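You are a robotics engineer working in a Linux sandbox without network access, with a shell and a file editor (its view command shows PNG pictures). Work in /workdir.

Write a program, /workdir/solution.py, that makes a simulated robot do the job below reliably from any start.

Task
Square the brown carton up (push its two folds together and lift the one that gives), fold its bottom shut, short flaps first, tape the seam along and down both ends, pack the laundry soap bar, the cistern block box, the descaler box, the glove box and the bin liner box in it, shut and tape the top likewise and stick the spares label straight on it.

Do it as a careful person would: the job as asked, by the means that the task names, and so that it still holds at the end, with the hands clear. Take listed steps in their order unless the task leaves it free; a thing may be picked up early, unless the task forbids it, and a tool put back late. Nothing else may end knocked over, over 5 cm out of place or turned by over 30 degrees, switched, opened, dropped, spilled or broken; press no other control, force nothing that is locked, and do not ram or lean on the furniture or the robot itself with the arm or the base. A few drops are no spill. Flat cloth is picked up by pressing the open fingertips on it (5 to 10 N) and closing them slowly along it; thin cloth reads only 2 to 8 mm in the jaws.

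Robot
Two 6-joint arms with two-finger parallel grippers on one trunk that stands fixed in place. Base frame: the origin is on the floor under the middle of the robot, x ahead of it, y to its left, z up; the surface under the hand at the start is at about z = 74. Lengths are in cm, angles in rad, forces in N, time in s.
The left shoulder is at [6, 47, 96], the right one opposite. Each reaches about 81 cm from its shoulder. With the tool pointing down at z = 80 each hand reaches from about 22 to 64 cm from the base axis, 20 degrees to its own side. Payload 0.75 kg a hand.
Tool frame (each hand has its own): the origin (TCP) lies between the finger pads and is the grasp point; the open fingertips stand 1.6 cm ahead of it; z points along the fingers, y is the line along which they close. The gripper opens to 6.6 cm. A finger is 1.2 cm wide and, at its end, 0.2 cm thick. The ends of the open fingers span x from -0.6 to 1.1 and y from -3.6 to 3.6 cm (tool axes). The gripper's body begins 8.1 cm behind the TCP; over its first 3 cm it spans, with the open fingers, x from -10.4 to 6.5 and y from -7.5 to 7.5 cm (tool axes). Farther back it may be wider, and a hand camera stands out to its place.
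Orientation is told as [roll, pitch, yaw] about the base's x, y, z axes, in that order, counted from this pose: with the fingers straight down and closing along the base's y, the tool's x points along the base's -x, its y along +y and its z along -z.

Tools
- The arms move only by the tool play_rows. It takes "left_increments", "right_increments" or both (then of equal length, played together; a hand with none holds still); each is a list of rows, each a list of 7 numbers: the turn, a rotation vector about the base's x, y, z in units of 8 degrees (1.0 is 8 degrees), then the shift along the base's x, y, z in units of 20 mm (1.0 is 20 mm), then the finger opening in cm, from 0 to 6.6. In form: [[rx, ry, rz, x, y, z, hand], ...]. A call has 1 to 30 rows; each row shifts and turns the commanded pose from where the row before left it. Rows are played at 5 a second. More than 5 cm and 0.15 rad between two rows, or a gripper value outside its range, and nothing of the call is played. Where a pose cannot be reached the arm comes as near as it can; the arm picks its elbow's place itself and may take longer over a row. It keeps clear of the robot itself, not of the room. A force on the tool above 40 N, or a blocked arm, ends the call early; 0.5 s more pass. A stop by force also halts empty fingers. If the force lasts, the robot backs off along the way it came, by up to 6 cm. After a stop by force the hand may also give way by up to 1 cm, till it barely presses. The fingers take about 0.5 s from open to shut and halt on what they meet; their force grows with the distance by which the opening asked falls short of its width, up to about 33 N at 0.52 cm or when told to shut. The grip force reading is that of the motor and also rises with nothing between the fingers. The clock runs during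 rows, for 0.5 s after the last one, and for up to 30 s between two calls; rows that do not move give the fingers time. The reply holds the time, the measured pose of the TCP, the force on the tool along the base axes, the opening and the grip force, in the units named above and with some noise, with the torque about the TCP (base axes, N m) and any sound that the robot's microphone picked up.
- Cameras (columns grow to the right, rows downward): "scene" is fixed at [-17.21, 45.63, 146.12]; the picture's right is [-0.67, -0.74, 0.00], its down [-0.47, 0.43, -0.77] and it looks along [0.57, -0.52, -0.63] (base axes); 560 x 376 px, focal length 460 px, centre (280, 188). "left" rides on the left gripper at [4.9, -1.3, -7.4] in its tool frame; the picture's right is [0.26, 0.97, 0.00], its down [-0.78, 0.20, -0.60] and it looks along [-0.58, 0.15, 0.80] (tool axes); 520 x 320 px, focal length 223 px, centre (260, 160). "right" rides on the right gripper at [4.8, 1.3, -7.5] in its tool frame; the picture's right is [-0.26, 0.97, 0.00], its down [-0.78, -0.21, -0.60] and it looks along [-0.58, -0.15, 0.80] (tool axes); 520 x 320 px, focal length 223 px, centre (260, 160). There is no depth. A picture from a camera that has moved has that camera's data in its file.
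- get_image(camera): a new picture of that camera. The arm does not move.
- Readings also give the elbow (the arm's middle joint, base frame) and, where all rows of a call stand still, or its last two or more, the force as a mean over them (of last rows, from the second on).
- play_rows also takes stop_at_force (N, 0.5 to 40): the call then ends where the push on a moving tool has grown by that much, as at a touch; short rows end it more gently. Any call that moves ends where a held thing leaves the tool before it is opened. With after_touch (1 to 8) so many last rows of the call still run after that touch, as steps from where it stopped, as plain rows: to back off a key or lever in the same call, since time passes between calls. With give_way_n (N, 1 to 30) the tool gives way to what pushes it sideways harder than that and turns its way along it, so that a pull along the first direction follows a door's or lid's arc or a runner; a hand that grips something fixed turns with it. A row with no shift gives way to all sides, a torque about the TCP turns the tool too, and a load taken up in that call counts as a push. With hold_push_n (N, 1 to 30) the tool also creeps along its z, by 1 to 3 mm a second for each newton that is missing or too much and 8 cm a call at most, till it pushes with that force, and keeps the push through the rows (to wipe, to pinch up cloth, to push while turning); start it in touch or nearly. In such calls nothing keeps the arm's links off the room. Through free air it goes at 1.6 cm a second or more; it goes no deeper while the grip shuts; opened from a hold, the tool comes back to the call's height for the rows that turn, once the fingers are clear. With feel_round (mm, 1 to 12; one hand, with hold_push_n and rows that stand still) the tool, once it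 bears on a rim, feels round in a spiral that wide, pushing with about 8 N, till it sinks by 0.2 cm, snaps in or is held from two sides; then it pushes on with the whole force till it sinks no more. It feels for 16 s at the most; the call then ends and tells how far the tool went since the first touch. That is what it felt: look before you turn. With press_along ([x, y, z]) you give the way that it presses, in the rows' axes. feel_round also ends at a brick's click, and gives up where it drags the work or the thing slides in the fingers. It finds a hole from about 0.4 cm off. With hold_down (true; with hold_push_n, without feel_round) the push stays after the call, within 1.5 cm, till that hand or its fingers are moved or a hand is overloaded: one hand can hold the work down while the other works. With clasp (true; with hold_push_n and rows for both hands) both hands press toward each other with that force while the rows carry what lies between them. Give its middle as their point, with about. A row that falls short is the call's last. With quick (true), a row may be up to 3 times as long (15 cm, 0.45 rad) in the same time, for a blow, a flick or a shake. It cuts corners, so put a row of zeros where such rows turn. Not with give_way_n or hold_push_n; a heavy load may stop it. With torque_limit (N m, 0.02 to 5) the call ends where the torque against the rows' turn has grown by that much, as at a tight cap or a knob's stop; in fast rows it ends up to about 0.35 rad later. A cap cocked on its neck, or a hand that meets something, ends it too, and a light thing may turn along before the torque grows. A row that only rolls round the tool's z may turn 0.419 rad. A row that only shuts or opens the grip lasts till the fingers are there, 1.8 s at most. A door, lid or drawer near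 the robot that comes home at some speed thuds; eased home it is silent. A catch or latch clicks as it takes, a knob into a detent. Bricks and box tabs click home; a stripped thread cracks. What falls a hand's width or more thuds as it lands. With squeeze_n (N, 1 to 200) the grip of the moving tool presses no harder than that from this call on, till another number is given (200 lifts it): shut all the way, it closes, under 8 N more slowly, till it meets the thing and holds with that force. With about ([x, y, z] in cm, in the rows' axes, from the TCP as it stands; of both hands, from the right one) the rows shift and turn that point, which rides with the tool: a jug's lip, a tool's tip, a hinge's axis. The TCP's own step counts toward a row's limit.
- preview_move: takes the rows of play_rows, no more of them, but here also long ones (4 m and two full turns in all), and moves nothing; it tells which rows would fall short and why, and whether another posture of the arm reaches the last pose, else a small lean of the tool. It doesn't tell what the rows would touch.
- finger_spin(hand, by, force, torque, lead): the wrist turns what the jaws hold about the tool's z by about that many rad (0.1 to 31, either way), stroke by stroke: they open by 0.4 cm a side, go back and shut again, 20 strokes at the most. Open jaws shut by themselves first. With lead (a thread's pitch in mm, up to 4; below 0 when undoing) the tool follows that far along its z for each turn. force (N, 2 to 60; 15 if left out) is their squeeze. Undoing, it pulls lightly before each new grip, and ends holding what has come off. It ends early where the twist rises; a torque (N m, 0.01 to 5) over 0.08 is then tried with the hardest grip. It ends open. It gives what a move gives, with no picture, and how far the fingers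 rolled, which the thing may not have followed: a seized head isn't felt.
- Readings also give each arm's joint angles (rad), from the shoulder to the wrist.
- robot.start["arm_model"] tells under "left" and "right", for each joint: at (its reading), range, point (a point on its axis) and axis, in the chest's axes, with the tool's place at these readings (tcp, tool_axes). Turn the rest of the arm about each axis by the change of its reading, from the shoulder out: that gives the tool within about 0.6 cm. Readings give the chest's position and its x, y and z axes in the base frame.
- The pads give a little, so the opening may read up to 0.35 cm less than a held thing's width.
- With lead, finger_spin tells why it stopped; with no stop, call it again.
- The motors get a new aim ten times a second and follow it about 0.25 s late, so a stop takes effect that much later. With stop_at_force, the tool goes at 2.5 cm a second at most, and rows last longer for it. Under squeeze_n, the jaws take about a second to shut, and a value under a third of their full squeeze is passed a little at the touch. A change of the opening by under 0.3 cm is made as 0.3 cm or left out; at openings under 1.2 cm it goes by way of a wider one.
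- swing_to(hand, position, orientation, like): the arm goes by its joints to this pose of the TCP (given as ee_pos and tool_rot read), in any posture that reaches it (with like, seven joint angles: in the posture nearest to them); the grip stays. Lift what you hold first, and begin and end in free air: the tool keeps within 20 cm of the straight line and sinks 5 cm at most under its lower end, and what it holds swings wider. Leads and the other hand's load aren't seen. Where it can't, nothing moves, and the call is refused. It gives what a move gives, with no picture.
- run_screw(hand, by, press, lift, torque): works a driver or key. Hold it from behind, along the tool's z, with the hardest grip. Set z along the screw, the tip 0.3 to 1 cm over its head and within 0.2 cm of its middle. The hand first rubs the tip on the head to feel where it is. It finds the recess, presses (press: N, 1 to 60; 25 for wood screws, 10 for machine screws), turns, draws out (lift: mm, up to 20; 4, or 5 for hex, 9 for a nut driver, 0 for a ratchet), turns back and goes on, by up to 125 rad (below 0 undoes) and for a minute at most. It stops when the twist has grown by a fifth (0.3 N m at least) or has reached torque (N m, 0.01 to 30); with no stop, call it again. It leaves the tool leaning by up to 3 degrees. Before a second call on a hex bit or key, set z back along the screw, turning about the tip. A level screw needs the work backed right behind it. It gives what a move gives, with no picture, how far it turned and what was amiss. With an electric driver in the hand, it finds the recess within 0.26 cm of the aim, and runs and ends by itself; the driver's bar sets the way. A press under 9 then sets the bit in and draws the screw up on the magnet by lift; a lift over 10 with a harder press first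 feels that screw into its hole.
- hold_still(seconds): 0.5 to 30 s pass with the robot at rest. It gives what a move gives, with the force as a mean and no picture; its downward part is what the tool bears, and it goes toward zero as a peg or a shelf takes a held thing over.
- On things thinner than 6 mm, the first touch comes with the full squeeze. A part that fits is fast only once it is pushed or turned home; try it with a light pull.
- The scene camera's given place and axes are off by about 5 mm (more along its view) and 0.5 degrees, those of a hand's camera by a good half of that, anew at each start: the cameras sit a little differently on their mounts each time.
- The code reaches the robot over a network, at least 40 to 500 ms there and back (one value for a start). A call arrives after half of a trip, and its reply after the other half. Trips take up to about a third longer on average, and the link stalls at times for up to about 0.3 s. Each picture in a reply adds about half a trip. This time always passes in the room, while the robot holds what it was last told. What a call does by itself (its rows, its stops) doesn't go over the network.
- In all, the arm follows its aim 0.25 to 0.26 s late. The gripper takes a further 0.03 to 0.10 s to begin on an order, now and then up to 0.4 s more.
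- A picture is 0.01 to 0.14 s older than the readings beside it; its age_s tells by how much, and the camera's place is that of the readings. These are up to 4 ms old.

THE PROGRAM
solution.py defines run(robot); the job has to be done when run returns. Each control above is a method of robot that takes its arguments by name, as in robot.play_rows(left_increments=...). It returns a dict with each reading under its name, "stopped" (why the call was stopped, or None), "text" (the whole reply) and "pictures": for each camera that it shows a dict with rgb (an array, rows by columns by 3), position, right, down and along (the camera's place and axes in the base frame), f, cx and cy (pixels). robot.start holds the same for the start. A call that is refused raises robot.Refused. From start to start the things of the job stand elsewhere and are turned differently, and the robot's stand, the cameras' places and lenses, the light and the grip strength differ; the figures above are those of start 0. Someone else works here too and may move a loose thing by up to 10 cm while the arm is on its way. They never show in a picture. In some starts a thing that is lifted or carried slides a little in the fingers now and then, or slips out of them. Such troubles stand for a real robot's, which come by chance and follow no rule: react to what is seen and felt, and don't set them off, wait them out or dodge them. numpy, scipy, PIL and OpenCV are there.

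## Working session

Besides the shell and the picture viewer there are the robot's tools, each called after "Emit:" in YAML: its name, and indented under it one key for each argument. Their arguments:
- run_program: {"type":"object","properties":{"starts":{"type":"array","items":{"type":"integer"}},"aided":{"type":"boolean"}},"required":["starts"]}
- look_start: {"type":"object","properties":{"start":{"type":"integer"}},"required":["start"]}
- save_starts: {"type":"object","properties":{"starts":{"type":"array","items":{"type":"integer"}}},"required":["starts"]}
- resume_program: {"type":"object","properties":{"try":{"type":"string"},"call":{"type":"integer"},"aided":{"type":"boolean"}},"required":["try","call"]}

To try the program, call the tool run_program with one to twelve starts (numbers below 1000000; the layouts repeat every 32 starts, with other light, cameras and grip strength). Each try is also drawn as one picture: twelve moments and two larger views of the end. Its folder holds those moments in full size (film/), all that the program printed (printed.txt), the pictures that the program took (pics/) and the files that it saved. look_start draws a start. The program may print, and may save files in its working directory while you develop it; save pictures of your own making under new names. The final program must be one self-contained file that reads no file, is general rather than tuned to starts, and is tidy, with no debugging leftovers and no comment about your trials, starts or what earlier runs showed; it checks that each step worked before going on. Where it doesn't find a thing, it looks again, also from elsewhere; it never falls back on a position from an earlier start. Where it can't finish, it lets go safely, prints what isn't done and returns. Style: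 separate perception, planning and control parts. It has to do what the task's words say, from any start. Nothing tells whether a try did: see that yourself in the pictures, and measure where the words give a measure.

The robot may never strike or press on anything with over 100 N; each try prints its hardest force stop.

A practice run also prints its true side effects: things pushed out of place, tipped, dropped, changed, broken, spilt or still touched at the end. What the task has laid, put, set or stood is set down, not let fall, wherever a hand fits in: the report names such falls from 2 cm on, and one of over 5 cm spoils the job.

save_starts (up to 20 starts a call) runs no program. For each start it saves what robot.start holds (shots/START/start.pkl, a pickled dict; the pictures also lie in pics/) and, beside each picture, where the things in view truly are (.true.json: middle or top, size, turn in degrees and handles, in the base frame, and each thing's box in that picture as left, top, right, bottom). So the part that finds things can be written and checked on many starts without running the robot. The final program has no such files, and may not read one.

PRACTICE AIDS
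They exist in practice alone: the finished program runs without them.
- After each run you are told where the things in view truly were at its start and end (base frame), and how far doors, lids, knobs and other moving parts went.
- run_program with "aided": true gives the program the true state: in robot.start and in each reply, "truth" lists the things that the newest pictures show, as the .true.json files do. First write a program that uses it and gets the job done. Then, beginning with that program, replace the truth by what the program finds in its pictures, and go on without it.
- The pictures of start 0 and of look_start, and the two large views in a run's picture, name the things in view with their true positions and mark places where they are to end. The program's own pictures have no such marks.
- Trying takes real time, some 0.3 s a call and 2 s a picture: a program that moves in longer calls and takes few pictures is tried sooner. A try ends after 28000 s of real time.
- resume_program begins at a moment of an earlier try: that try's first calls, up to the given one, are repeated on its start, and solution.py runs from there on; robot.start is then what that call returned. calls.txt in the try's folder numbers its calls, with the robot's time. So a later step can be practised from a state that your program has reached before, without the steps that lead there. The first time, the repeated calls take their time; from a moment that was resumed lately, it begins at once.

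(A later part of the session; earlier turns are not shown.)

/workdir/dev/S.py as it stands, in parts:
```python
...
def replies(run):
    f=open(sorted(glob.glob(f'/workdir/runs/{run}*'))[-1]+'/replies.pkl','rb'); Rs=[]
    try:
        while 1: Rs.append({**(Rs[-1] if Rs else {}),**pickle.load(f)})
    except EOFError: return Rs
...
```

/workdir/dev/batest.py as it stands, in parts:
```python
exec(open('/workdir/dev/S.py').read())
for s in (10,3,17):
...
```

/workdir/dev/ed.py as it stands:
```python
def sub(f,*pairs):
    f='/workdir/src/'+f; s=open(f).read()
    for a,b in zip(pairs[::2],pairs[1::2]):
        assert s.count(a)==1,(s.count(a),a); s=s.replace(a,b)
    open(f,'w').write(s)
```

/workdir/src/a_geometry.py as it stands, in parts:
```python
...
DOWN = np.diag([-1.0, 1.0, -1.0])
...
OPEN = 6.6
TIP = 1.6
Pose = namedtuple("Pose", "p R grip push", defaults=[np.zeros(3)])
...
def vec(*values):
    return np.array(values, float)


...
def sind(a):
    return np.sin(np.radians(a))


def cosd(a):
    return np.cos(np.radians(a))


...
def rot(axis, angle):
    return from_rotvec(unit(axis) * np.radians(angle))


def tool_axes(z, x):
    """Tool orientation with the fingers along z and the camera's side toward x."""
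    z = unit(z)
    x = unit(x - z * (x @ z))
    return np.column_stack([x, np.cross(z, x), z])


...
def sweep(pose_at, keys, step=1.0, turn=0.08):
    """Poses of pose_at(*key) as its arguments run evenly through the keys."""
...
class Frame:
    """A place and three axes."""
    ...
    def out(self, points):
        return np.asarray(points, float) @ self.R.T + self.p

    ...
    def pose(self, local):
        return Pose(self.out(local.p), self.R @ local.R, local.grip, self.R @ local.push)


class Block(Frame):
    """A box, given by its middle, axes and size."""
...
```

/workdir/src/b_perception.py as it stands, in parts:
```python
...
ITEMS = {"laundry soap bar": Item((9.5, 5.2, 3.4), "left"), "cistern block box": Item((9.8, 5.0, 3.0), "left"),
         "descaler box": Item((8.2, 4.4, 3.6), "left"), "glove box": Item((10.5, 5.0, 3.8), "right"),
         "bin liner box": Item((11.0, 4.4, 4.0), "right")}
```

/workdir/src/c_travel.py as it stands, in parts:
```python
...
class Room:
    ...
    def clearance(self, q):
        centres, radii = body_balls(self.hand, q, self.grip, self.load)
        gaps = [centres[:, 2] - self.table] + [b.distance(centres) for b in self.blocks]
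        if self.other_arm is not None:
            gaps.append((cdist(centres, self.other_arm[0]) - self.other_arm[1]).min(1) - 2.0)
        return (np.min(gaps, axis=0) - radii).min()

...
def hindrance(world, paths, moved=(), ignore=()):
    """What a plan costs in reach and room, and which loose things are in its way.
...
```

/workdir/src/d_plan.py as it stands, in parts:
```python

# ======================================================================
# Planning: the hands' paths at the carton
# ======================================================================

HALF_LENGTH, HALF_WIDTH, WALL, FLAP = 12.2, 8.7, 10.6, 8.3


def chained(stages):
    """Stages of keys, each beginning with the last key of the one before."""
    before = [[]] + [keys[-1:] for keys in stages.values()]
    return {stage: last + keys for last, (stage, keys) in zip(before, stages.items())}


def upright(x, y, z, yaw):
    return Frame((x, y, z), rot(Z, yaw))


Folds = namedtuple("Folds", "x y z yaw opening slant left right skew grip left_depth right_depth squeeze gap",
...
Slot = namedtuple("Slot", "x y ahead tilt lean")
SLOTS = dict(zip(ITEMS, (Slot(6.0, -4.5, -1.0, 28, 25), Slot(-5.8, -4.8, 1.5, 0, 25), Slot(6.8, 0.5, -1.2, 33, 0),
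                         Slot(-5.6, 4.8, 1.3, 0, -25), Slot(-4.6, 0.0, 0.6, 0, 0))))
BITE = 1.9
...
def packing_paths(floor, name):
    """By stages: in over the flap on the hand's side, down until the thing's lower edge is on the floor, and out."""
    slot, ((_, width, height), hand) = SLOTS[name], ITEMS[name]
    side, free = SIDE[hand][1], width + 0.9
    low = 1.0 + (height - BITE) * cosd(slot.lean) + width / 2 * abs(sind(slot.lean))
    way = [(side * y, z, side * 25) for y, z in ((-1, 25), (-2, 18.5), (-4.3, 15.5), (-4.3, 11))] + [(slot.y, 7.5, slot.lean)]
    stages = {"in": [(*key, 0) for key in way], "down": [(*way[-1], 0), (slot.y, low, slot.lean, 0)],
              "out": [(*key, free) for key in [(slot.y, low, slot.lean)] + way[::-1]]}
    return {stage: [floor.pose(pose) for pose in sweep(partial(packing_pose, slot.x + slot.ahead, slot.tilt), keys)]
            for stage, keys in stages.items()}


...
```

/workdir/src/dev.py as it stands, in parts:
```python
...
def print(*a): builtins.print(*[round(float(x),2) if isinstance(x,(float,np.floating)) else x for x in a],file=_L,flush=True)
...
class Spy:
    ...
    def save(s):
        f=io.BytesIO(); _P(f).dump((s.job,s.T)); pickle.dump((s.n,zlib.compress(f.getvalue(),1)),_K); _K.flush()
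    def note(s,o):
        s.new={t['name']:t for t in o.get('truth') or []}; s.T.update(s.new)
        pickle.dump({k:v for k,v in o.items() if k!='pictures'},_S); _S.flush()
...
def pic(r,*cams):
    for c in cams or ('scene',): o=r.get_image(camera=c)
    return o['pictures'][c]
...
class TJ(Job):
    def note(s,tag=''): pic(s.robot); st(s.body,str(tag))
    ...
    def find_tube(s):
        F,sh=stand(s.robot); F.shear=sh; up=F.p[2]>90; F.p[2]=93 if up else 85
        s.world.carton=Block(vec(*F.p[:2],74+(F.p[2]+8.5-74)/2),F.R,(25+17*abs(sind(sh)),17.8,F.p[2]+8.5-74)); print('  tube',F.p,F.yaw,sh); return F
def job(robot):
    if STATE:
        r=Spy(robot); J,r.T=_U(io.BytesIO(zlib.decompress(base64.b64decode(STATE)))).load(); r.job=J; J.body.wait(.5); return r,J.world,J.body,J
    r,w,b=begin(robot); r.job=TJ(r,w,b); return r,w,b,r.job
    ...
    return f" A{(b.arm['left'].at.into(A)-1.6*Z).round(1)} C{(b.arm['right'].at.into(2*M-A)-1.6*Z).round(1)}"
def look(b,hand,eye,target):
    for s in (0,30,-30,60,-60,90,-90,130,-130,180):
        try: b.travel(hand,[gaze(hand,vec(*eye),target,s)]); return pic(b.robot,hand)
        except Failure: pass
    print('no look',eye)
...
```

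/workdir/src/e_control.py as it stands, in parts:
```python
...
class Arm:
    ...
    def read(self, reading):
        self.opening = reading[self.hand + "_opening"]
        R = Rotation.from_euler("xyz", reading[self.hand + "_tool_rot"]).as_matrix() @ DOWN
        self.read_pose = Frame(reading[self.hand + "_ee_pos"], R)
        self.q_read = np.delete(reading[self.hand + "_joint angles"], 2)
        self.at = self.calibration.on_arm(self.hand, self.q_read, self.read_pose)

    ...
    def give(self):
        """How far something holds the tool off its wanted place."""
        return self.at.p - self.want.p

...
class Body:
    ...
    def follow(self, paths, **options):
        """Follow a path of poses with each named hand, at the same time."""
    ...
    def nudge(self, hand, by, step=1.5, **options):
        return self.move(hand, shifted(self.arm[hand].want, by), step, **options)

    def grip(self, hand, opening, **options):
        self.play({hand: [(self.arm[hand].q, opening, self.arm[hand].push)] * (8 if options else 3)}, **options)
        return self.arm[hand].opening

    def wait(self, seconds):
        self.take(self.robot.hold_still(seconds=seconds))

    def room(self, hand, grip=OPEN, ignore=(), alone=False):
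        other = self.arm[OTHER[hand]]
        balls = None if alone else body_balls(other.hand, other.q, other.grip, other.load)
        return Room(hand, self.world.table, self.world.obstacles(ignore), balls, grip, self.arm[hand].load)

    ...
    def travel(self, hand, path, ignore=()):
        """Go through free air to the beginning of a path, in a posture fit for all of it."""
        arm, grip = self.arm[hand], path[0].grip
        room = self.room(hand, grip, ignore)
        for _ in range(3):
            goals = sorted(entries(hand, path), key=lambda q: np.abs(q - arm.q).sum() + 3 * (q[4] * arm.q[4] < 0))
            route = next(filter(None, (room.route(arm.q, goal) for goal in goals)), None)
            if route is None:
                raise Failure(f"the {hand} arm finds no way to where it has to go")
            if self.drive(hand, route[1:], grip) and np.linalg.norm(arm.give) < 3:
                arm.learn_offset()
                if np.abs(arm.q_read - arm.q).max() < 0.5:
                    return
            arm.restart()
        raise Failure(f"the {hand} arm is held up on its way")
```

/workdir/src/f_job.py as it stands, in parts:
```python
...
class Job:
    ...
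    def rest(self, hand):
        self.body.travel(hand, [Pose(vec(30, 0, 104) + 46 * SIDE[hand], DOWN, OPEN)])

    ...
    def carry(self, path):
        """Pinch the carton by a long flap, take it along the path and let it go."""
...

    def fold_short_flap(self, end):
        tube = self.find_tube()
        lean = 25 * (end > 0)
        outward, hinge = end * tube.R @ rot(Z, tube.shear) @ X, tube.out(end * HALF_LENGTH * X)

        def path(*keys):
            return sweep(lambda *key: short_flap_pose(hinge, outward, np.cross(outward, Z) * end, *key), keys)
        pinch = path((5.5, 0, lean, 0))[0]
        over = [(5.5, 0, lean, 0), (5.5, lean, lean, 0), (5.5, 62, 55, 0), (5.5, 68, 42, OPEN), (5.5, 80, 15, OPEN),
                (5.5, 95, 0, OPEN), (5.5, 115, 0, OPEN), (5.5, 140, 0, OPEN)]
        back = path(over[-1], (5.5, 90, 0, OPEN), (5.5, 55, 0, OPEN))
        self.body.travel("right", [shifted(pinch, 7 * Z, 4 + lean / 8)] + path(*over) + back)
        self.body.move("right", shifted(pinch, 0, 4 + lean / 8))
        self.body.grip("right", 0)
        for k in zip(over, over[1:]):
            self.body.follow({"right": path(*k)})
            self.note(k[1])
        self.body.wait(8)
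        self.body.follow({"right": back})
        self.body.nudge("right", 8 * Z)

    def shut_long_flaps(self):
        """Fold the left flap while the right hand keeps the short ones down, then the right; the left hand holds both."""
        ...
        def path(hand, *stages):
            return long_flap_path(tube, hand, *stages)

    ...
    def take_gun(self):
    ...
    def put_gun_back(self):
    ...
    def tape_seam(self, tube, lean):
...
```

```bash
cd /workdir && dev/l 150
```

```text
/workdir/runs/082_start10 343 719.5 s get_image
  tube [32.86 -7.4  85.  ] -3.0 2.1
laundry soap bar 0 (0, [])
5.17
  C223 [ 1.7 41.1  7.5] 66.0 1 l[-0.1 -0.1 -0.3] r[-0.2 -0.1  0.1] [33.0, 1.3, 79.5] -3.0 90 rb=90
  C227 [ 5.9 -4.3  8. ] -3.0 25 l[0. 0. 0.] r[-0.2 -0.1  0.1] [33.0, 1.3, 79.5] -3.0 90 rb=90
  C230 [ 5.9 -4.3  4. ] -3.0 25 l[ 0.  -0.   0.1] r[-0.2 -0.1  0.1] [33.0, 1.3, 79.5] -3.0 90 rb=90
  C234 [ 5.8 -5.1  2.4] -3.0 0 l[ 0.2 -0.1 -0.4] r[-0.2 -0.1  0.1] [33.1, 1.3, 79.5] -3.0 90 rb=90
cistern block box 0 (0, [])
4.98
  C244 [-1.  25.6  7.3] -11.0 0 l[-0.   0.1 -0.3] r[-0.2 -0.1  0.1] [33.1, 1.3, 79.5] -3.0 90 rb=90
  C248 [-5.4 -4.6  8.4] -4.0 25 l[-0.  -0.2  0.2] r[-0.2 -0.1  0.1] [33.1, 1.3, 79.5] -3.0 90 rb=90
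  C251 [-5.4 -4.3  3.6] -4.0 25 l[-0.   0.1 -0.1] r[-0.2 -0.1  0.1] [33.1, 1.3, 79.5] -3.0 90 rb=90
  C255 [-5.2 -4.9  2.2] -4.0 0 l[ 0.1 -0.  -0.6] r[-0.2 -0.1  0.1] [33.1, 1.3, 79.5] -3.0 90 lb=90
descaler box 0 (0, [])
4.33
  C275 [ 1.5 41.4  7.9] -44.0 1 l[-0.2  0.1 -0.1] r[-0.2 -0.1  0.1] [33.1, 1.3, 79.5] -3.0 90 rb=90
  C279 [7.3 0.7 8. ] -2.0 1 l[ 0.1 -0.  -0. ] r[-0.2 -0.1  0.1] [33.1, 1.3, 79.5] -3.0 90 rb=90
  C282 [7.2 0.7 3.2] -2.0 1 l[0.  0.1 0. ] r[-0.2 -0.1  0.1] [33.1, 1.3, 79.5] -3.0 90 rb=90
  C287 [7.3 0.8 2.5] -2.0 0 l[ 0.1 -0.2 -0.4] r[-0.2 -0.1  0.1] [33.1, 1.2, 79.5] -3.0 90 rb=90
glove box 0 (0, [])
4.86
  C299 [ -2.1 -38.6   8.2] 1.0 1 l[ 0.  -0.1 -0. ] r[0.3 0.2 0. ] [33.1, 1.2, 79.5] -3.0 90 rb=90
  C304 [-5.4  4.6  7.8] -3.0 25 l[ 0.  -0.1 -0. ] r[-0.  -0.1  0.1] [33.1, 1.2, 79.5] -3.0 90 rb=90
  C307 [-5.6  4.7  4.1] -3.0 25 l[ 0.  -0.1 -0. ] r[-0.2  0.   0. ] [33.1, 1.2, 79.5] -3.0 90 rb=90
  C311 [-5.5  5.2  2.6] -4.0 0 l[ 0.  -0.1 -0. ] r[-0.   0.1 -0. ] [33.1, 1.2, 79.5] -3.0 90 lb=90
bin liner box 0 ((7.773578251758746), [])
4.26
  C321 [ 17.  -40.7   8.1] 1.0 0 l[ 0.  -0.1 -0. ] r[ 0.  -0.2 -0. ] [33.1, 1.2, 79.5] -3.0 90 rb=90
  C325 [-4.2 -0.   7.6] -3.0 1 l[ 0.  -0.1 -0. ] r[-0.  -0.1  0.1] [33.1, 1.2, 79.5] -3.0 90 rb=90
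  C328 [-4.2  0.6  4.8] -3.0 8 l[ 0.  -0.1 -0. ] r[-0.   0.6  1.2] [33.1, 1.3, 79.5] -3.0 90 rb=90
  C333 [-4.3  0.3  2.7] -3.0 0 l[-0.  -0.1 -0. ] r[ 0.1 -0.2  0. ] [33.1, 1.3, 79.5] -3.0 90 lb=90
  tube [32.96 -7.4  85.  ] -3.0 2.1
338 [ 5.9 -5.7  2.4] 0.0 0 [-5.1 -4.7  2.2] -1.0 0 [7.3 0.8 2.5] -2.0 0 [-5.5  5.5  2.6] -3.0 0 [-4.3  0.3  2.7] -3.0 0
```

```bash
cd /workdir && PYTHONPATH=dev python3 - <<'E'
from ed import sub
sub('d_plan.py','Slot(6.0, -4.5,','Slot(6.0, -4.8,','Slot(-5.8, -4.8,','Slot(-5.8, -5.5,','Slot(-5.6, 4.8,','Slot(-5.6, 5.3,','low = 1.0 + (','low = 0.8 + (')
sub('dev.py','93 if up else 85','93 if up else 84.75')
sub('f_job.py','def fold_short_flap(self, end):','def fold_short_flap(self, end, most=140):','(5.5, 140, 0, OPEN)]','(5.5, most, 0, OPEN)]','''        for k in zip(over, over[1:]):
            self.body.follow({"right": path(*k)})
            self.note(k[1])
''','''        self.body.follow({"right": path(*over)})
        self.note('over')
''')
E
dev/b 082 343 <<'E'
def run(robot):
    r,w,b,J=job(robot); F=J.find_tube()
    for n in ITEMS: r.T.pop(n)
    J.carry(sweep(carry_pose,[(*F.p[:2],79.8,F.yaw,0,0,0,4),(40,-7.6,79.9,-3,0,0,0,4)],.5))
    J.fold_short_flap(-1,130); J.fold_short_flap(1,130); print('short',r.n); J.shut_long_flaps(); print('long',r.n); J.rest('right'); J.F=J.find_tube(); b.wait(.5); print(r.n)
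    J.take_gun(); J.tape_seam(J.F,64); J.rest('left'); J.put_gun_back(); J.rest('right'); F=J.find_tube(); print(r.n)
    look(b,'left',(58,8,96),F.out((12,0,-6))); look(b,'left',(20,10,98),F.out((-12,0,-6)))
E
```

```text
(no output)
```

Emit:
resume_program:
  try: "082_start10"
  call: 343
  aided: true

```text
start 10: the program ran to its end; ended at 1056 s after 117 calls; force stops 0; side effects: bin liner box was let fall 2 cm into its place; picture: runs/083_start10/film.png
truly, at the start (base frame, cm): brown carton middle [38.3, -12.6, 74.2], turned -81.0 degrees; laundry soap bar middle [36.8, 33.6, 75.7], turned 66.0 degrees; brown carton inside top [33.6, -13.3, 82.8], turned -81.0 degrees; cistern block box middle [28.8, 13.2, 75.5], turned -10.0 degrees; descaler box middle [25.2, 26.7, 75.8], turned -92.0 degrees; glove box middle [28.2, -46.0, 75.9], turned 1.0 degrees; bin liner box middle [47.2, -48.7, 76.0], turned 1.0 degrees; spares label middle [44.1, 13.5, 81.5], turned -108.0 degrees; brown carton back bottom flap middle [31.3, -30.8, 75.2], turned to 0.0 degrees (shut 90.0, open 0.0); brown carton back wall middle [40.9, -29.3, 75.2], turned to 178.0 degrees (shut 90.0, open 0.0); brown carton front bottom flap middle [28.7, -14.0, 74.2], turned to 0.0 degrees (shut 90.0, open 0.0); brown carton left bottom flap middle [28.6, -10.5, 74.9], turned to 0.0 degrees (shut 90.0, open 0.0); brown carton left wall middle [37.7, -9.1, 74.9], turned to 2.0 degrees (shut 90.0, open 0.0); brown carton back top flap middle [50.4, -27.9, 75.2], turned to 0.0 degrees (shut 90.0, open 0.0); brown carton front top flap middle [47.8, -11.1, 74.2], turned to 0.0 degrees (shut 90.0, open 0.0); brown carton left top flap middle [46.9, -7.7, 74.9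], turned to 0.0 degrees (shut 90.0, open 0.0)
truly, at the end (base frame, cm): spares label middle [44.0, 13.8, 81.5], turned -110.0 degrees; red tape gun middle [44.6, -60.1, 76.9], turned 3.0 degrees; brown carton back wall middle [38.3, -15.1, 79.5], turned to 92.1 degrees (shut 90.0, open 0.0); brown carton back top flap middle [38.3, -10.8, 84.8], turned to 90.2 degrees (shut 90.0, open 0.0); brown carton left top flap middle [30.1, -6.3, 84.4], turned to 89.9 degrees (shut 90.0, open 0.0)
truly, parts that move: brown carton back bottom flap turns from 90 (shut) to 0 (open) degrees: 0 at the start, 0 to 0 on the way, 0 at the end; brown carton back wall turns from 90 (shut) to 0 (open) degrees: 178 at the start, 92.1 to 178 on the way, 92.1 at the end; brown carton front bottom flap turns from 90 (shut) to 0 (open) degrees: 0 at the start, 0 to 90.2 on the way, 90 at the end; brown carton left bottom flap turns from 90 (shut) to 0 (open) degrees: 0 at the start, 0 to 89.9 on the way, 89.8 at the end; brown carton left wall turns from 90 (shut) to 0 (open) degrees: 2 at the start, 2 to 87.9 on the way, 87.9 at the end; brown carton back top flap turns from 90 (shut) to 0 (open) degrees: 0 at the start, -0.9 to 90.3 on the way, 90.2 at the end; brown carton front top flap turns from 90 (shut) to 0 (open) degrees: 0 at the start, 0 to 89.9 on the way, 89.9 at the end; brown carton left top flap turns from 90 (shut) to 0 (open) degrees: 0 at the start, 0 to 124.7 on the way, 89.9 at the end
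```

```bash
cd /workdir && dev/l 150
```

```text
/workdir/runs/083_start10 460 1056.0 s get_image
  tube [32.96 -7.4  84.75] -3.0 2.1
  C349 0.27 l[ 0.  -0.1 -0. ] r[-0.1  0.  -0. ] [33.1, 1.3, 79.5] -3.0 90 rb=90
  C351 0 l[ 0.  -0.1 -0. ] r[-0.3  0.2 -0.1] [38.3, 1.2, 79.5] -1.0 90 rb=90
  C353 15 l[ 0.  -0.1 -0. ] r[-0.3  0.3 -0.1] [39.1, 1.2, 79.5] -1.0 90 rb=90
  tube [39.27 -7.5  84.75] -1.0 2.1
  C362 over l[-0.  -0.1 -0. ] r[0.3 0.  0.7] [39.1, 1.2, 79.5] -1.0 90 lt=124
  tube [39.27 -7.5  84.75] -1.0 2.1
  C372 over l[-0.  -0.1 -0. ] r[0.8 1.  3.4] lt=75 rt=88
short 375
  tube [38.07 -6.79 84.75] 1.0 2.1
  C386 wedge l[-0.1  0.   0.1] r[0.1 0.1 0.1] [37.6, 1.9, 79.5] 1.0 90 lt=101 rt=101
  C388 draw l[ 0.1 -0.1 -0. ] r[0.1 0.1 0. ] [37.6, 1.9, 79.5] 1.0 90 ft=56 lt=101 rt=101
  C390 out l[ 0.1 -0.1 -0. ] r[ 0.2  0.2 -0.4] [37.6, 1.9, 79.5] 1.0 90 ft=56 lt=89 rt=86
  C392 crease l[ 0.2  0.  -0.3] r[ 0.2  0.2 -0.3] [37.6, 2.2, 79.5] 1.0 90 ft=89 lt=90 rt=90
  C395 shut l[ 0.  -0.1 -0.1] r[ 0.2  0.2 -0.3] [37.6, 2.2, 79.5] 1.0 90 ft=88 lt=90 rt=90
  tube [38.07 -6.49 84.75] 1.0 2.1
  C402 crease l[-0.  -0.1 -0.3] r[ 0.2 -0.  -0.1] [37.6, 2.2, 79.5] 1.0 90 ft=90 lt=90 rt=90
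  C405 shut l[-0.  -0.1 -0.3] r[-0.1  0.  -0.2] [37.6, 2.2, 79.5] 1.0 90 ft=90 lt=90 rt=90
  C407 both l[ 0.1 -0.2 -0.3] r[-0.   0.  -0.2] [37.6, 2.2, 79.5] 1.0 90 ft=89 lt=90 rt=90
  C409 off l[ 0.1 -0.2 -0.3] r[ 0.   0.1 -0.4] [37.6, 2.2, 79.5] 0.0 90 ft=89 lt=90 rt=90
long 409
  tube [37.92 -6.49 84.75] 0.0 2.1
414
  ! 429 ['heard: rip, rip, rip']
  C430 far end l[ 0.1 -0.2 -0.4] r[ 0.3 -0.  -0.3] bt=90 ft=89 lt=90 rt=90
  ! 431 ['heard: rip, rip']
  ! 432 ['heard: rip, rip, rip']
  ! 434 ['heard: rip, rip, rip, rip']
  ! 435 ['heard: rip, rip']
  ! 438 ['heard: rip, rip, snap, rip']
  C439 near end l[ 0.1 -0.  -0.4] r[0.2 0.2 0.7] bt=90 ft=90 lt=90 rt=90
  ! 441 ['heard: snap']
EXC KeyError('brown carton inside') [('run', 1307), ('find_tube', 1278), ('stand', 1244)]
```

```bash
cd /workdir && ls runs/083*/pics/*.png | xargs -n1 basename | tr '\n' ' '; dev/z 4 380 39 -7 86 22 5:9; cp v/a.png v/b.png; dev/b 083 457 <<'E'
def run(robot):
    r,w,b,J=job(robot); F=J.F
    look(b,'left',(58,6,96),F.out((12,0,-14))); look(b,'left',(15,4,98),F.out((-12,0,-14))); look(b,'left',(30,4,106),F.out((-5,5,0)))
E
```

```text
397_right.png 399_scene.png 403_scene.png 405_scene.png 407_scene.png 410_scene.png 416_scene.png 420_scene.png 426_scene.png 430_scene.png 431_left.png 432_right.png 440_scene.png 442_scene.png 444_scene.png 446_scene.png 449_scene.png 450_scene.png 456_scene.png 459_scene.png 461_scene.png 463_scene.png 467_scene.png 470_right.png 485_scene.png 494_scene.png 514_scene.png 515_left.png 516_right.png 
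```

Emit:
resume_program:
  try: "083_start10"
  call: 457
  aided: true

```text
start 10: the program ran to its end; ended at 1081 s after 10 calls; force stops 0; side effects: bin liner box was let fall 2 cm into its place; picture: runs/084_start10/film.png
truly, at the start (base frame, cm): brown carton middle [38.3, -12.6, 74.2], turned -81.0 degrees; laundry soap bar middle [36.8, 33.6, 75.7], turned 66.0 degrees; brown carton inside top [33.6, -13.3, 82.8], turned -81.0 degrees; cistern block box middle [28.8, 13.2, 75.5], turned -10.0 degrees; descaler box middle [25.2, 26.7, 75.8], turned -92.0 degrees; glove box middle [28.2, -46.0, 75.9], turned 1.0 degrees; bin liner box middle [47.2, -48.7, 76.0], turned 1.0 degrees; spares label middle [44.1, 13.5, 81.5], turned -108.0 degrees; brown carton back bottom flap middle [31.3, -30.8, 75.2], turned to 0.0 degrees (shut 90.0, open 0.0); brown carton back wall middle [40.9, -29.3, 75.2], turned to 178.0 degrees (shut 90.0, open 0.0); brown carton front bottom flap middle [28.7, -14.0, 74.2], turned to 0.0 degrees (shut 90.0, open 0.0); brown carton left bottom flap middle [28.6, -10.5, 74.9], turned to 0.0 degrees (shut 90.0, open 0.0); brown carton left wall middle [37.7, -9.1, 74.9], turned to 2.0 degrees (shut 90.0, open 0.0); brown carton back top flap middle [50.4, -27.9, 75.2], turned to 0.0 degrees (shut 90.0, open 0.0); brown carton front top flap middle [47.8, -11.1, 74.2], turned to 0.0 degrees (shut 90.0, open 0.0); brown carton left top flap middle [46.9, -7.7, 74.9], turned to 0.0 degrees (shut 90.0, open 0.0)
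truly, at the end (base frame, cm): brown carton middle [37.6, 2.2, 79.5], turned 0.0 degrees; spares label middle [44.0, 13.8, 81.5], turned -110.0 degrees; brown carton front top flap middle [37.6, -2.1, 84.8], turned to 89.9 degrees (shut 90.0, open 0.0); brown carton left top flap middle [30.1, -6.3, 84.4], turned to 89.9 degrees (shut 90.0, open 0.0); brown carton back top flap middle [38.3, -10.8, 84.8], turned to 90.2 degrees (shut 90.0, open 0.0); brown carton left wall middle [25.8, -6.5, 79.5], turned to 87.9 degrees (shut 90.0, open 0.0); brown carton right top flap middle [45.8, -6.6, 84.4], turned to 89.9 degrees (shut 90.0, open 0.0); brown carton back wall middle [38.3, -15.1, 79.5], turned to 92.1 degrees (shut 90.0, open 0.0); brown carton right wall middle [50.1, -6.4, 79.5], turned to 87.9 degrees (shut 90.0, open 0.0); label feeder middle [46.4, 12.9, 77.7], turned -110.0 degrees; red tape gun middle [44.6, -60.1, 76.9], turned 3.0 degrees
truly, parts that move: brown carton back bottom flap turns from 90 (shut) to 0 (open) degrees: 0 at the start, 0 to 0 on the way, 0 at the end; brown carton back wall turns from 90 (shut) to 0 (open) degrees: 178 at the start, 92.1 to 178 on the way, 92.1 at the end; brown carton front bottom flap turns from 90 (shut) to 0 (open) degrees: 0 at the start, 0 to 90.1 on the way, 90 at the end; brown carton left bottom flap turns from 90 (shut) to 0 (open) degrees: 0 at the start, 0 to 0 on the way, 0 at the end; brown carton left wall turns from 90 (shut) to 0 (open) degrees: 2 at the start, 2 to 87.9 on the way, 87.9 at the end; brown carton back top flap turns from 90 (shut) to 0 (open) degrees: 0 at the start, -0.9 to 90.3 on the way, 90.2 at the end; brown carton front top flap turns from 90 (shut) to 0 (open) degrees: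 0 at the start, 0 to 89.9 on the way, 89.9 at the end; brown carton left top flap turns from 90 (shut) to 0 (open) degrees: 0 at the start, 0 to 124.7 on the way, 89.9 at the end
```

```bash
cd /workdir && dev/l 150; dev/v 3 1; python3 -c "
from PIL import Image
a=Image.open('v/a.png');b=Image.open('v/b.png');c=Image.new('RGB',(max(a.width,b.width),a.height+b.height));c.paste(b,(0,0));c.paste(a,(0,b.height));c.save('v/a.png')"
```

```text
/workdir/runs/084_start10 467 1081.2 s get_image
/workdir/runs/084_start10 3
```

View /workdir/v/a.png

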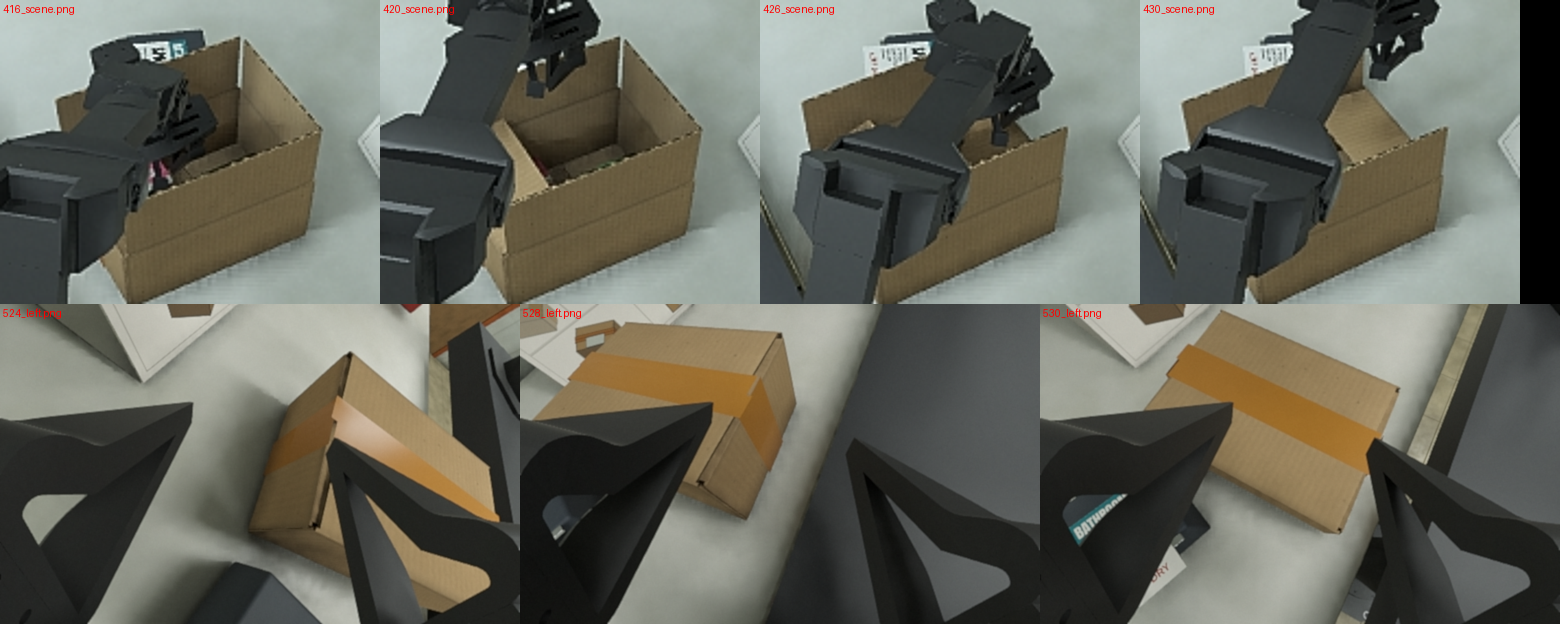

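```bash
cd /workdir && python3 - <<'E'
exec(open('/workdir/dev/S.py').read())
last=None
for k,r in enumerate(replies('083')[:46]):
    s={t['name'][13:]:t['now'] for t in r.get('truth') or [] if 'now' in t and 'top' in t['name']}
    if s!=last: print(343+k,s,r['right_contact_force']); last=s
E
grep -h -E "tube|bw=" runs/05[3-7]*/log.txt | cut -c1-150 | sed -n '1,40p' | grep -E "tube|132|108|98|82"
```

```text
343 {'back top flap': -0.9, 'left top flap': 0.7, 'right top flap': 0.1} [-4.4, 0.5, -2.9]
346 {'back top flap': -0.9, 'right top flap': 0.1, 'front top flap': 1.1, 'left top flap': 0.7} [-5.2, -5.5, -2.1]
348 {'back top flap': 0.7, 'right top flap': 0.1, 'front top flap': 1.1, 'left top flap': 0.7} [0.7, 2.0, 7.9]
350 {'back top flap': 0.1, 'right top flap': 0.1, 'front top flap': 1.1, 'left top flap': 0.7} [-10.0, -6.5, -2.4]
359 {'left top flap': 0.4, 'front top flap': 1.1, 'back top flap': 0.1, 'right top flap': 0.1} [-0.5, 0.3, 3.9]
360 {'left top flap': 54.7, 'front top flap': 1.0, 'back top flap': 0.1, 'right top flap': 0.1} [-3.5, -2.5, 3.5]
361 {'left top flap': 123.9, 'front top flap': 0.9, 'back top flap': 0.1, 'right top flap': 0.1} [1.0, 1.5, 6.5]
363 {'left top flap': 124.7, 'front top flap': 0.9, 'back top flap': 0.1, 'right top flap': 0.1} [1.0, 0.8, 5.7]
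364 {'left top flap': 74.7, 'front top flap': 0.9, 'back top flap': 0.1, 'right top flap': 0.1} [5.4, 8.1, -2.7]
369 {'right top flap': 20.2, 'front top flap': 0.9, 'back top flap': 0.1, 'left top flap': 74.6} [-3.1, -3.9, 0.3]
370 {'right top flap': 42.3, 'front top flap': 0.9, 'back top flap': 0.1, 'left top flap': 77.1} [2.8, 1.0, 0.5]
371 {'right top flap': 87.8, 'front top flap': 0.9, 'back top flap': 0.1, 'left top flap': 74.6} [-13.6, -12.7, 27.3]
372 {'right top flap': 88.0, 'front top flap': 0.9, 'back top flap': 0.1, 'left top flap': 74.6} [-13.6, -12.7, 27.3]
373 {'right top flap': 134.3, 'front top flap': 0.9, 'back top flap': 0.1, 'left top flap': 74.5} [-0.8, 0.3, 11.9]
374 {'right top flap': 80.5, 'front top flap': 0.9, 'back top flap': 0.1, 'left top flap': 74.5} [-4.5, -4.6, -2.5]
376 {'right top flap': 80.5, 'front top flap': 0.9, 'back top flap': 0.1} [1.4, 1.8, -4.1]
378 {'right top flap': 80.5, 'front top flap': 0.9, 'back top flap': 0.1, 'left top flap': 74.5} [1.4, 1.8, -4.1]
385 {'back top flap': 0.1, 'right top flap': 101.0, 'left top flap': 100.8, 'front top flap': 0.9} [0.9, 0.5, 3.6]
387 {'back top flap': 0.1, 'left top flap': 101.0, 'right top flap': 101.1, 'front top flap': 55.5} [0.2, 0.4, 4.2]
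  C7 miss 0.09 40.87 A[-1.   3.3 -0.4] C[-1.1 -3.3 -0. ] l[ 0.4 -0.   0.3] r[-0.5  0.2 -0.1] [38.2, -12.6, 74.2] -82.0 0 bw=178
  C31 132 A[-5.5  2.5  0.8] C[-5.4 -2.2  1. ] l[ 0. -0.  0.] r[0. 0. 0.] [31.4, -10.3, 87.9] -123.0 90 bw=91 lw=89
  tube [ 37.07 -14.83  93.  ] 44.0 41.2
  tube [42.2  -5.94 93.  ] 53.0 -34.2
  C7 miss 0.14 40.85 A[ 0.4  3.3 -0.4] C[-0.1 -3.3 -0.1] l[ 0.5 -0.2  0.3] r[-0.4 -0.  -0.2] [38.3, -12.8, 74.2] -82.0 0 bw=178
  C15 95 A[ 0.2  0.8 -0.3] C[-0.1 -0.8 -0.1] l[-1.1 -0.6  0.3] r[-0.3  0.8 -0.1] [40.0, -16.7, 82.3] -89.0 38 bw=80 lw=100
  C17 132 A[ 0.2  0.8 -0.3] C[ 0.1 -0.8 -0. ] l[-0.3 -0.3  0.3] r[-0.2  0.2 -0.2] [40.4, -20.4, 84.0] -90.0 47 bw=46 lw=134
  C20 108 A[ 0.1  0.2 -0. ] C[ 0.5 -0.5  0. ] l[-1.  -0.7  0.2] r[-0.3  0.7  0.5] [40.0, -19.1, 81.3] -89.0 37 bw=67 lw=113
  C22 98 A[ 0.6 -0.1 -0.2] C[ 0.  -1.1 -0.4] l[-0.6 -0.7  0.5] r[-0.   0.8  0.4] [40.3, -20.9, 77.1] -88.0 14 bw=79 lw=101
  C24 82 A[ 0.8 -0.3  0.4] C[ 0.2 -1.  -0.3] l[ 0.1 -0.1  0.1] r[ 0.1 -0.   0.1] [40.6, -20.5, 74.2] -89.0 0 bw=100 lw=80
  C26 82 A[-0. -2.  2.] C[ 0.3 -1.   4.4] l[-0.6 -0.2 -0.8] r[0.2 0.1 0. ] [40.6, -20.5, 74.2] -89.0 0 bw=100 lw=80
  C28 82 A[ 0.5  3.3 11.2] C[ 0.4 -5.8 16. ] l[-0.   0.2 -0.8] r[ 0.2  0.1 -0.1] [40.6, -20.5, 74.2] -89.0 0 bw=100 lw=80
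  tube [33.95 -6.38 93.  ] 6.0 -9.6
```

```bash
cd /workdir && PYTHONPATH=dev python3 - <<'E'
from ed import sub
sub('d_plan.py','''

# ======================================================================
# Planning: places to look''','''

# ======================================================================
# Planning: the label
# ======================================================================

LABEL_LENGTH, LABEL_WIDTH, LABEL_BITE = 11.4, 7.6, 1.3


def label_pose(ahead, height, slope, grip):
    """Label frame, x away from the robot: the fingers over and under the label's near end."""
    z = X * cosd(slope) - Z * sind(slope)
    return Pose(vec(LABEL_BITE - LABEL_LENGTH / 2 + ahead, 0, height) - TIP * z, tool_axes(z, -Y), grip)


# ======================================================================
# Planning: places to look''')
sub('dev.py','def look(','''def lab(r,b,tag=''):
    pic(r,'left','scene'); print(r.n,tag,[(n[7:],t['centre'],t['yaw'],t['tilt']) for n,t in r.T.items() if 'spares' in n],b.arm['left'].opening,b.arm['left'].give.round(1),b.arm['right'].give.round(1))
def look(''')
E
dev/b 083 457 <<'E'
def run(robot):
    r,w,b,J=job(robot); t=r.T['spares label']; print(t); L=upright(*t['centre'],t['yaw']+90)
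    K=[(-4,1.5,18,2.5),(0,0,18,2.5),(0,0,18,0),(-1,1,18,0),(-2,3,18,0),(-3,6,18,0),(-3,12,18,0)]
    P=lambda K:[L.pose(p) for p in sweep(label_pose,K,.5)]
    look(b,'right',(40,-8,94),L.p-8*Z-3*X)
    print(hindrance(w,[('left',P(K))],ignore=['spares label'])); b.travel('left',P(K))
    for k in zip(K,K[1:]): b.follow({'left':P(k)}); b.wait(1); lab(r,b,k[1]); pic(r,'right')
E
```

```text
(no output)
```

Emit:
resume_program:
  try: "083_start10"
  call: 457
  aided: true

```text
start 10: the program ran to its end; ended at 1147 s after 52 calls; force stops 8, the hardest at 57 N; side effects: sp label is still touched; bin liner box was let fall 2 cm into its place; picture: runs/085_start10/film.png
truly, at the start (base frame, cm): brown carton middle [38.3, -12.6, 74.2], turned -81.0 degrees; laundry soap bar middle [36.8, 33.6, 75.7], turned 66.0 degrees; brown carton inside top [33.6, -13.3, 82.8], turned -81.0 degrees; cistern block box middle [28.8, 13.2, 75.5], turned -10.0 degrees; descaler box middle [25.2, 26.7, 75.8], turned -92.0 degrees; glove box middle [28.2, -46.0, 75.9], turned 1.0 degrees; bin liner box middle [47.2, -48.7, 76.0], turned 1.0 degrees; spares label middle [44.1, 13.5, 81.5], turned -108.0 degrees; brown carton back bottom flap middle [31.3, -30.8, 75.2], turned to 0.0 degrees (shut 90.0, open 0.0); brown carton back wall middle [40.9, -29.3, 75.2], turned to 178.0 degrees (shut 90.0, open 0.0); brown carton front bottom flap middle [28.7, -14.0, 74.2], turned to 0.0 degrees (shut 90.0, open 0.0); brown carton left bottom flap middle [28.6, -10.5, 74.9], turned to 0.0 degrees (shut 90.0, open 0.0); brown carton left wall middle [37.7, -9.1, 74.9], turned to 2.0 degrees (shut 90.0, open 0.0); brown carton back top flap middle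 [50.4, -27.9, 75.2], turned to 0.0 degrees (shut 90.0, open 0.0); brown carton front top flap middle [47.8, -11.1, 74.2], turned to 0.0 degrees (shut 90.0, open 0.0); brown carton left top flap middle [46.9, -7.7, 74.9], turned to 0.0 degrees (shut 90.0, open 0.0)
truly, at the end (base frame, cm): brown carton middle [41.0, 5.9, 79.5], turned -5.0 degrees; spares label middle [40.5, 15.0, 91.4], turned -110.0 degrees; brown carton front top flap middle [40.6, 1.6, 84.8], turned to 89.9 degrees (shut 90.0, open 0.0); brown carton back top flap middle [40.5, -7.1, 84.8], turned to 90.2 degrees (shut 90.0, open 0.0); brown carton right top flap middle [48.4, -3.6, 84.4], turned to 89.9 degrees (shut 90.0, open 0.0); brown carton back wall middle [40.1, -11.4, 79.5], turned to 92.1 degrees (shut 90.0, open 0.0); brown carton left wall middle [28.4, -1.7, 79.5], turned to 87.9 degrees (shut 90.0, open 0.0); label feeder middle [46.4, 12.9, 77.7], turned -110.0 degrees; carton leaflet middle [72.2, -28.6, 87.3], turned -99.0 degrees
truly, parts that move: brown carton back bottom flap turns from 90 (shut) to 0 (open) degrees: 0 at the start, 0 to 0 on the way, 0 at the end; brown carton back wall turns from 90 (shut) to 0 (open) degrees: 178 at the start, 92.1 to 178 on the way, 92.1 at the end; brown carton front bottom flap turns from 90 (shut) to 0 (open) degrees: 0 at the start, 0 to 0 on the way, 0 at the end; brown carton left bottom flap turns from 90 (shut) to 0 (open) degrees: 0 at the start, 0 to 0 on the way, 0 at the end; brown carton left wall turns from 90 (shut) to 0 (open) degrees: 2 at the start, 2 to 87.9 on the way, 87.9 at the end; brown carton back top flap turns from 90 (shut) to 0 (open) degrees: 0 at the start, 0 to 90.2 on the way, 90.2 at the end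; brown carton front top flap turns from 90 (shut) to 0 (open) degrees: 0 at the start, 0 to 89.9 on the way, 89.9 at the end; brown carton left top flap turns from 90 (shut) to 0 (open) degrees: 0 at the start, 0 to 89.9 on the way, 89.9 at the end
```

```bash
cd /workdir && dev/l 190; dev/v 3 .8 right
```

```text
/workdir/runs/085_start10 509 1147.3 s get_image
{'name': 'spares label', 'centre': [44.0, 13.8, 81.5], 'size': [7.6, 11.4, 0.0], 'yaw': -110.0, 'tilt': 0, 'foot_top_z': [81.5, 81.5]}
  ! 460 ['stopped in row 15 (right hand): the force on the tool passed its limit at 41 N (the readings are from after the stop); the commanded pose is now the measured one']
  ! 461 ['stopped in row 4 (right hand): the force on the tool passed its limit at 45 N (the readings are from after the stop); the commanded pose is now the measured one']
  ! 462 ['stopped in row 4 (right hand): the force on the tool passed its limit at 43 N (the readings are from after the stop); the commanded pose is now the measured one']
  ! 467 ['stopped in row 17 (right hand): the force on the tool passed its limit at 40 N (the readings are from after the stop); the commanded pose is now the measured one']
  ! 469 ['stopped in row 2 (right hand): the force on the tool passed its limit at 49 N (the readings are from after the stop); the commanded pose is now the measured one']
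  ! 470 ['stopped in row 28 (right hand): the force on the tool passed its limit at 43 N (the readings are from after the stop); the commanded pose is now the measured one']
  ! 471 ['stopped in row 4 (right hand): the force on the tool passed its limit at 49 N (the readings are from after the stop); the commanded pose is now the measured one']
  ! 472 ['stopped in row 4 (right hand): the force on the tool passed its limit at 57 N (the readings are from after the stop); the commanded pose is now the measured one']
((0.8847739411746195), [])
483 (0, 0, 18, 2.5) [('label', [44.0, 13.8, 81.5], -110.0, 0)] 2.51 [ 0.2 -0.1  0.3] [0.2 0.1 0.3]
488 (0, 0, 18, 0) [('label', [44.0, 13.8, 82.0], -110.0, 0)] 0.0 [ 0.3 -0.1  0.6] [0.1 0.1 0.3]
493 (-1, 1, 18, 0) [('label', [42.9, 14.3, 82.2], -110.0, 3)] 0.0 [ 0.1  0.1 -0.1] [0.1 0.1 0.3]
498 (-2, 3, 18, 0) [('label', [41.9, 14.7, 83.3], -110.0, 20)] 0.0 [ 0.1 -0.   0. ] [0.1 0.1 0.3]
503 (-3, 6, 18, 0) [('label', [40.6, 15.3, 85.4], -111.0, 33)] 0.0 [0.2 0.  0.3] [0.1 0.1 0.2]
508 (-3, 12, 18, 0) [('label', [40.5, 15.0, 91.4], -110.0, 33)] 0.0 [ 0.2 -0.2  0.2] [0.1 0.1 0.2]
/workdir/runs/085_start10 7
```

View /workdir/v/a.png

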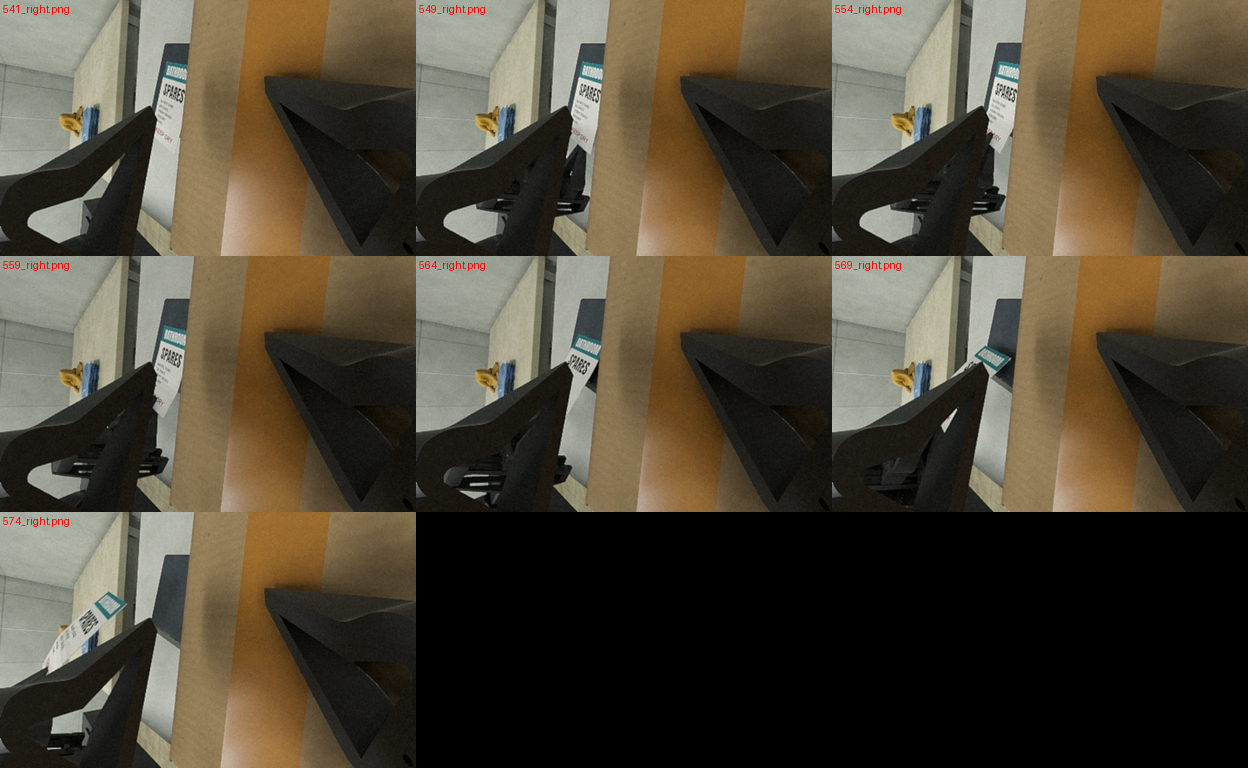

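```bash
cd /workdir && PYTHONPATH=dev python3 - <<'E'
from ed import sub
sub('e_control.py','''for goal in goals)), None)''','''for goal in goals if room.clearance(goal) > 0)), None)''')
sub('d_plan.py','''

# ======================================================================
# Planning: places to look''','''

def rubbing_pose(x, y, height, down):
    """Label frame: the right hand's shut fingertips on the label, leaning so that they glide on it."""
    R = rot(X, 28) @ rot(Z, -90) @ DOWN
    return Pose(vec(x, y, height + 0.3) - TIP * R[:, 2], R, 0, -down * Z)


# ======================================================================
# Planning: places to look''')
E
dev/b 085 509 <<'E'
def run(robot):
    r,w,b,J=job(robot); F=upright(40.55,-2.75,85.05,-5); w.carton=Block((40.55,-2.75,79.5),F.R,(25,18,11)); L=Frame(F.out((0,4.35,0)),F.R); print(L.p)
    K=[(0,8,25,0),(0,5,25,0),(0,3,25,0),(0,1.5,25,0),(0,.7,25,0)]
    P=lambda K:[L.pose(p) for p in sweep(label_pose,K,.5)]; Q=lambda *K:[L.pose(p) for p in sweep(rubbing_pose,K,.5)]
    b.nudge('right',8*Z-10*Y); b.travel('right',Q((4,-6,8,0),(4,0,0,0),(-5,0,0,0))); b.travel('left',P(K),ignore=['spares label'])
    for k in zip(K,K[1:]): b.follow({'left':P(k)}); lab(r,b,k[1])
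    pic(r,'right')
    b.follow({'right':Q((4,0,3,0),(4,0,0,0),(4,0,0,6),(-1,0,0,6))}); lab(r,b,'press')
    b.grip('left',1.5); lab(r,b,'open'); b.follow({'left':P([(0,1,25,1.5),(-4,1.3,25,1.5),(-6,5,25,1.5)])}); lab(r,b,'away')
    b.follow({'right':Q((-1,0,0,6),(-5.2,0,0,6),(-5.2,0,0,0),(0,-4,8,0))}); lab(r,b,'wiped'); pic(r,'right')
E
```

```text
(no output)
```

Emit:
resume_program:
  try: "085_start10"
  call: 509
  aided: true

```text
start 10: the program ran to its end; ended at 1186 s after 32 calls; force stops 8, the hardest at 57 N; side effects: bin liner box was let fall 2 cm into its place; picture: runs/086_start10/film.png
truly, at the start (base frame, cm): brown carton middle [38.3, -12.6, 74.2], turned -81.0 degrees; laundry soap bar middle [36.8, 33.6, 75.7], turned 66.0 degrees; brown carton inside top [33.6, -13.3, 82.8], turned -81.0 degrees; cistern block box middle [28.8, 13.2, 75.5], turned -10.0 degrees; descaler box middle [25.2, 26.7, 75.8], turned -92.0 degrees; glove box middle [28.2, -46.0, 75.9], turned 1.0 degrees; bin liner box middle [47.2, -48.7, 76.0], turned 1.0 degrees; spares label middle [44.1, 13.5, 81.5], turned -108.0 degrees; brown carton back bottom flap middle [31.3, -30.8, 75.2], turned to 0.0 degrees (shut 90.0, open 0.0); brown carton back wall middle [40.9, -29.3, 75.2], turned to 178.0 degrees (shut 90.0, open 0.0); brown carton front bottom flap middle [28.7, -14.0, 74.2], turned to 0.0 degrees (shut 90.0, open 0.0); brown carton left bottom flap middle [28.6, -10.5, 74.9], turned to 0.0 degrees (shut 90.0, open 0.0); brown carton left wall middle [37.7, -9.1, 74.9], turned to 2.0 degrees (shut 90.0, open 0.0); brown carton back top flap middle [50.4, -27.9, 75.2], turned to 0.0 degrees (shut 90.0, open 0.0); brown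 carton front top flap middle [47.8, -11.1, 74.2], turned to 0.0 degrees (shut 90.0, open 0.0); brown carton left top flap middle [46.9, -7.7, 74.9], turned to 0.0 degrees (shut 90.0, open 0.0)
truly, at the end (base frame, cm): brown carton middle [40.4, 5.9, 79.5], turned -5.0 degrees; spares label middle [39.9, 1.6, 85.1], turned -94.0 degrees; brown carton left top flap middle [32.1, -2.0, 84.4], turned to 89.8 degrees (shut 90.0, open 0.0); brown carton back top flap middle [39.9, -7.1, 84.8], turned to 90.1 degrees (shut 90.0, open 0.0); brown carton front top flap middle [40.0, 1.6, 84.8], turned to 89.9 degrees (shut 90.0, open 0.0); brown carton left wall middle [27.8, -1.8, 79.5], turned to 87.9 degrees (shut 90.0, open 0.0); brown carton right top flap middle [47.8, -3.6, 84.4], turned to 89.8 degrees (shut 90.0, open 0.0); brown carton back wall middle [39.6, -11.4, 79.5], turned to 92.1 degrees (shut 90.0, open 0.0); brown carton right wall middle [52.1, -3.8, 79.5], turned to 87.9 degrees (shut 90.0, open 0.0); label feeder middle [46.4, 12.9, 77.7], turned -110.0 degrees; carton leaflet middle [72.2, -28.6, 87.3], turned -99.0 degrees
truly, parts that move: brown carton back bottom flap turns from 90 (shut) to 0 (open) degrees: 0 at the start, 0 to 0 on the way, 0 at the end; brown carton back wall turns from 90 (shut) to 0 (open) degrees: 178 at the start, 92.1 to 178 on the way, 92.1 at the end; brown carton front bottom flap turns from 90 (shut) to 0 (open) degrees: 0 at the start, 0 to 0 on the way, 0 at the end; brown carton left bottom flap turns from 90 (shut) to 0 (open) degrees: 0 at the start, 0 to 0 on the way, 0 at the end; brown carton left wall turns from 90 (shut) to 0 (open) degrees: 2 at the start, 2 to 87.9 on the way, 87.9 at the end;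 brown carton back top flap turns from 90 (shut) to 0 (open) degrees: 0 at the start, 0 to 90.2 on the way, 90.1 at the end; brown carton front top flap turns from 90 (shut) to 0 (open) degrees: 0 at the start, 0 to 89.9 on the way, 89.9 at the end; brown carton left top flap turns from 90 (shut) to 0 (open) degrees: 0 at the start, 0 to 89.9 on the way, 89.8 at the end
```

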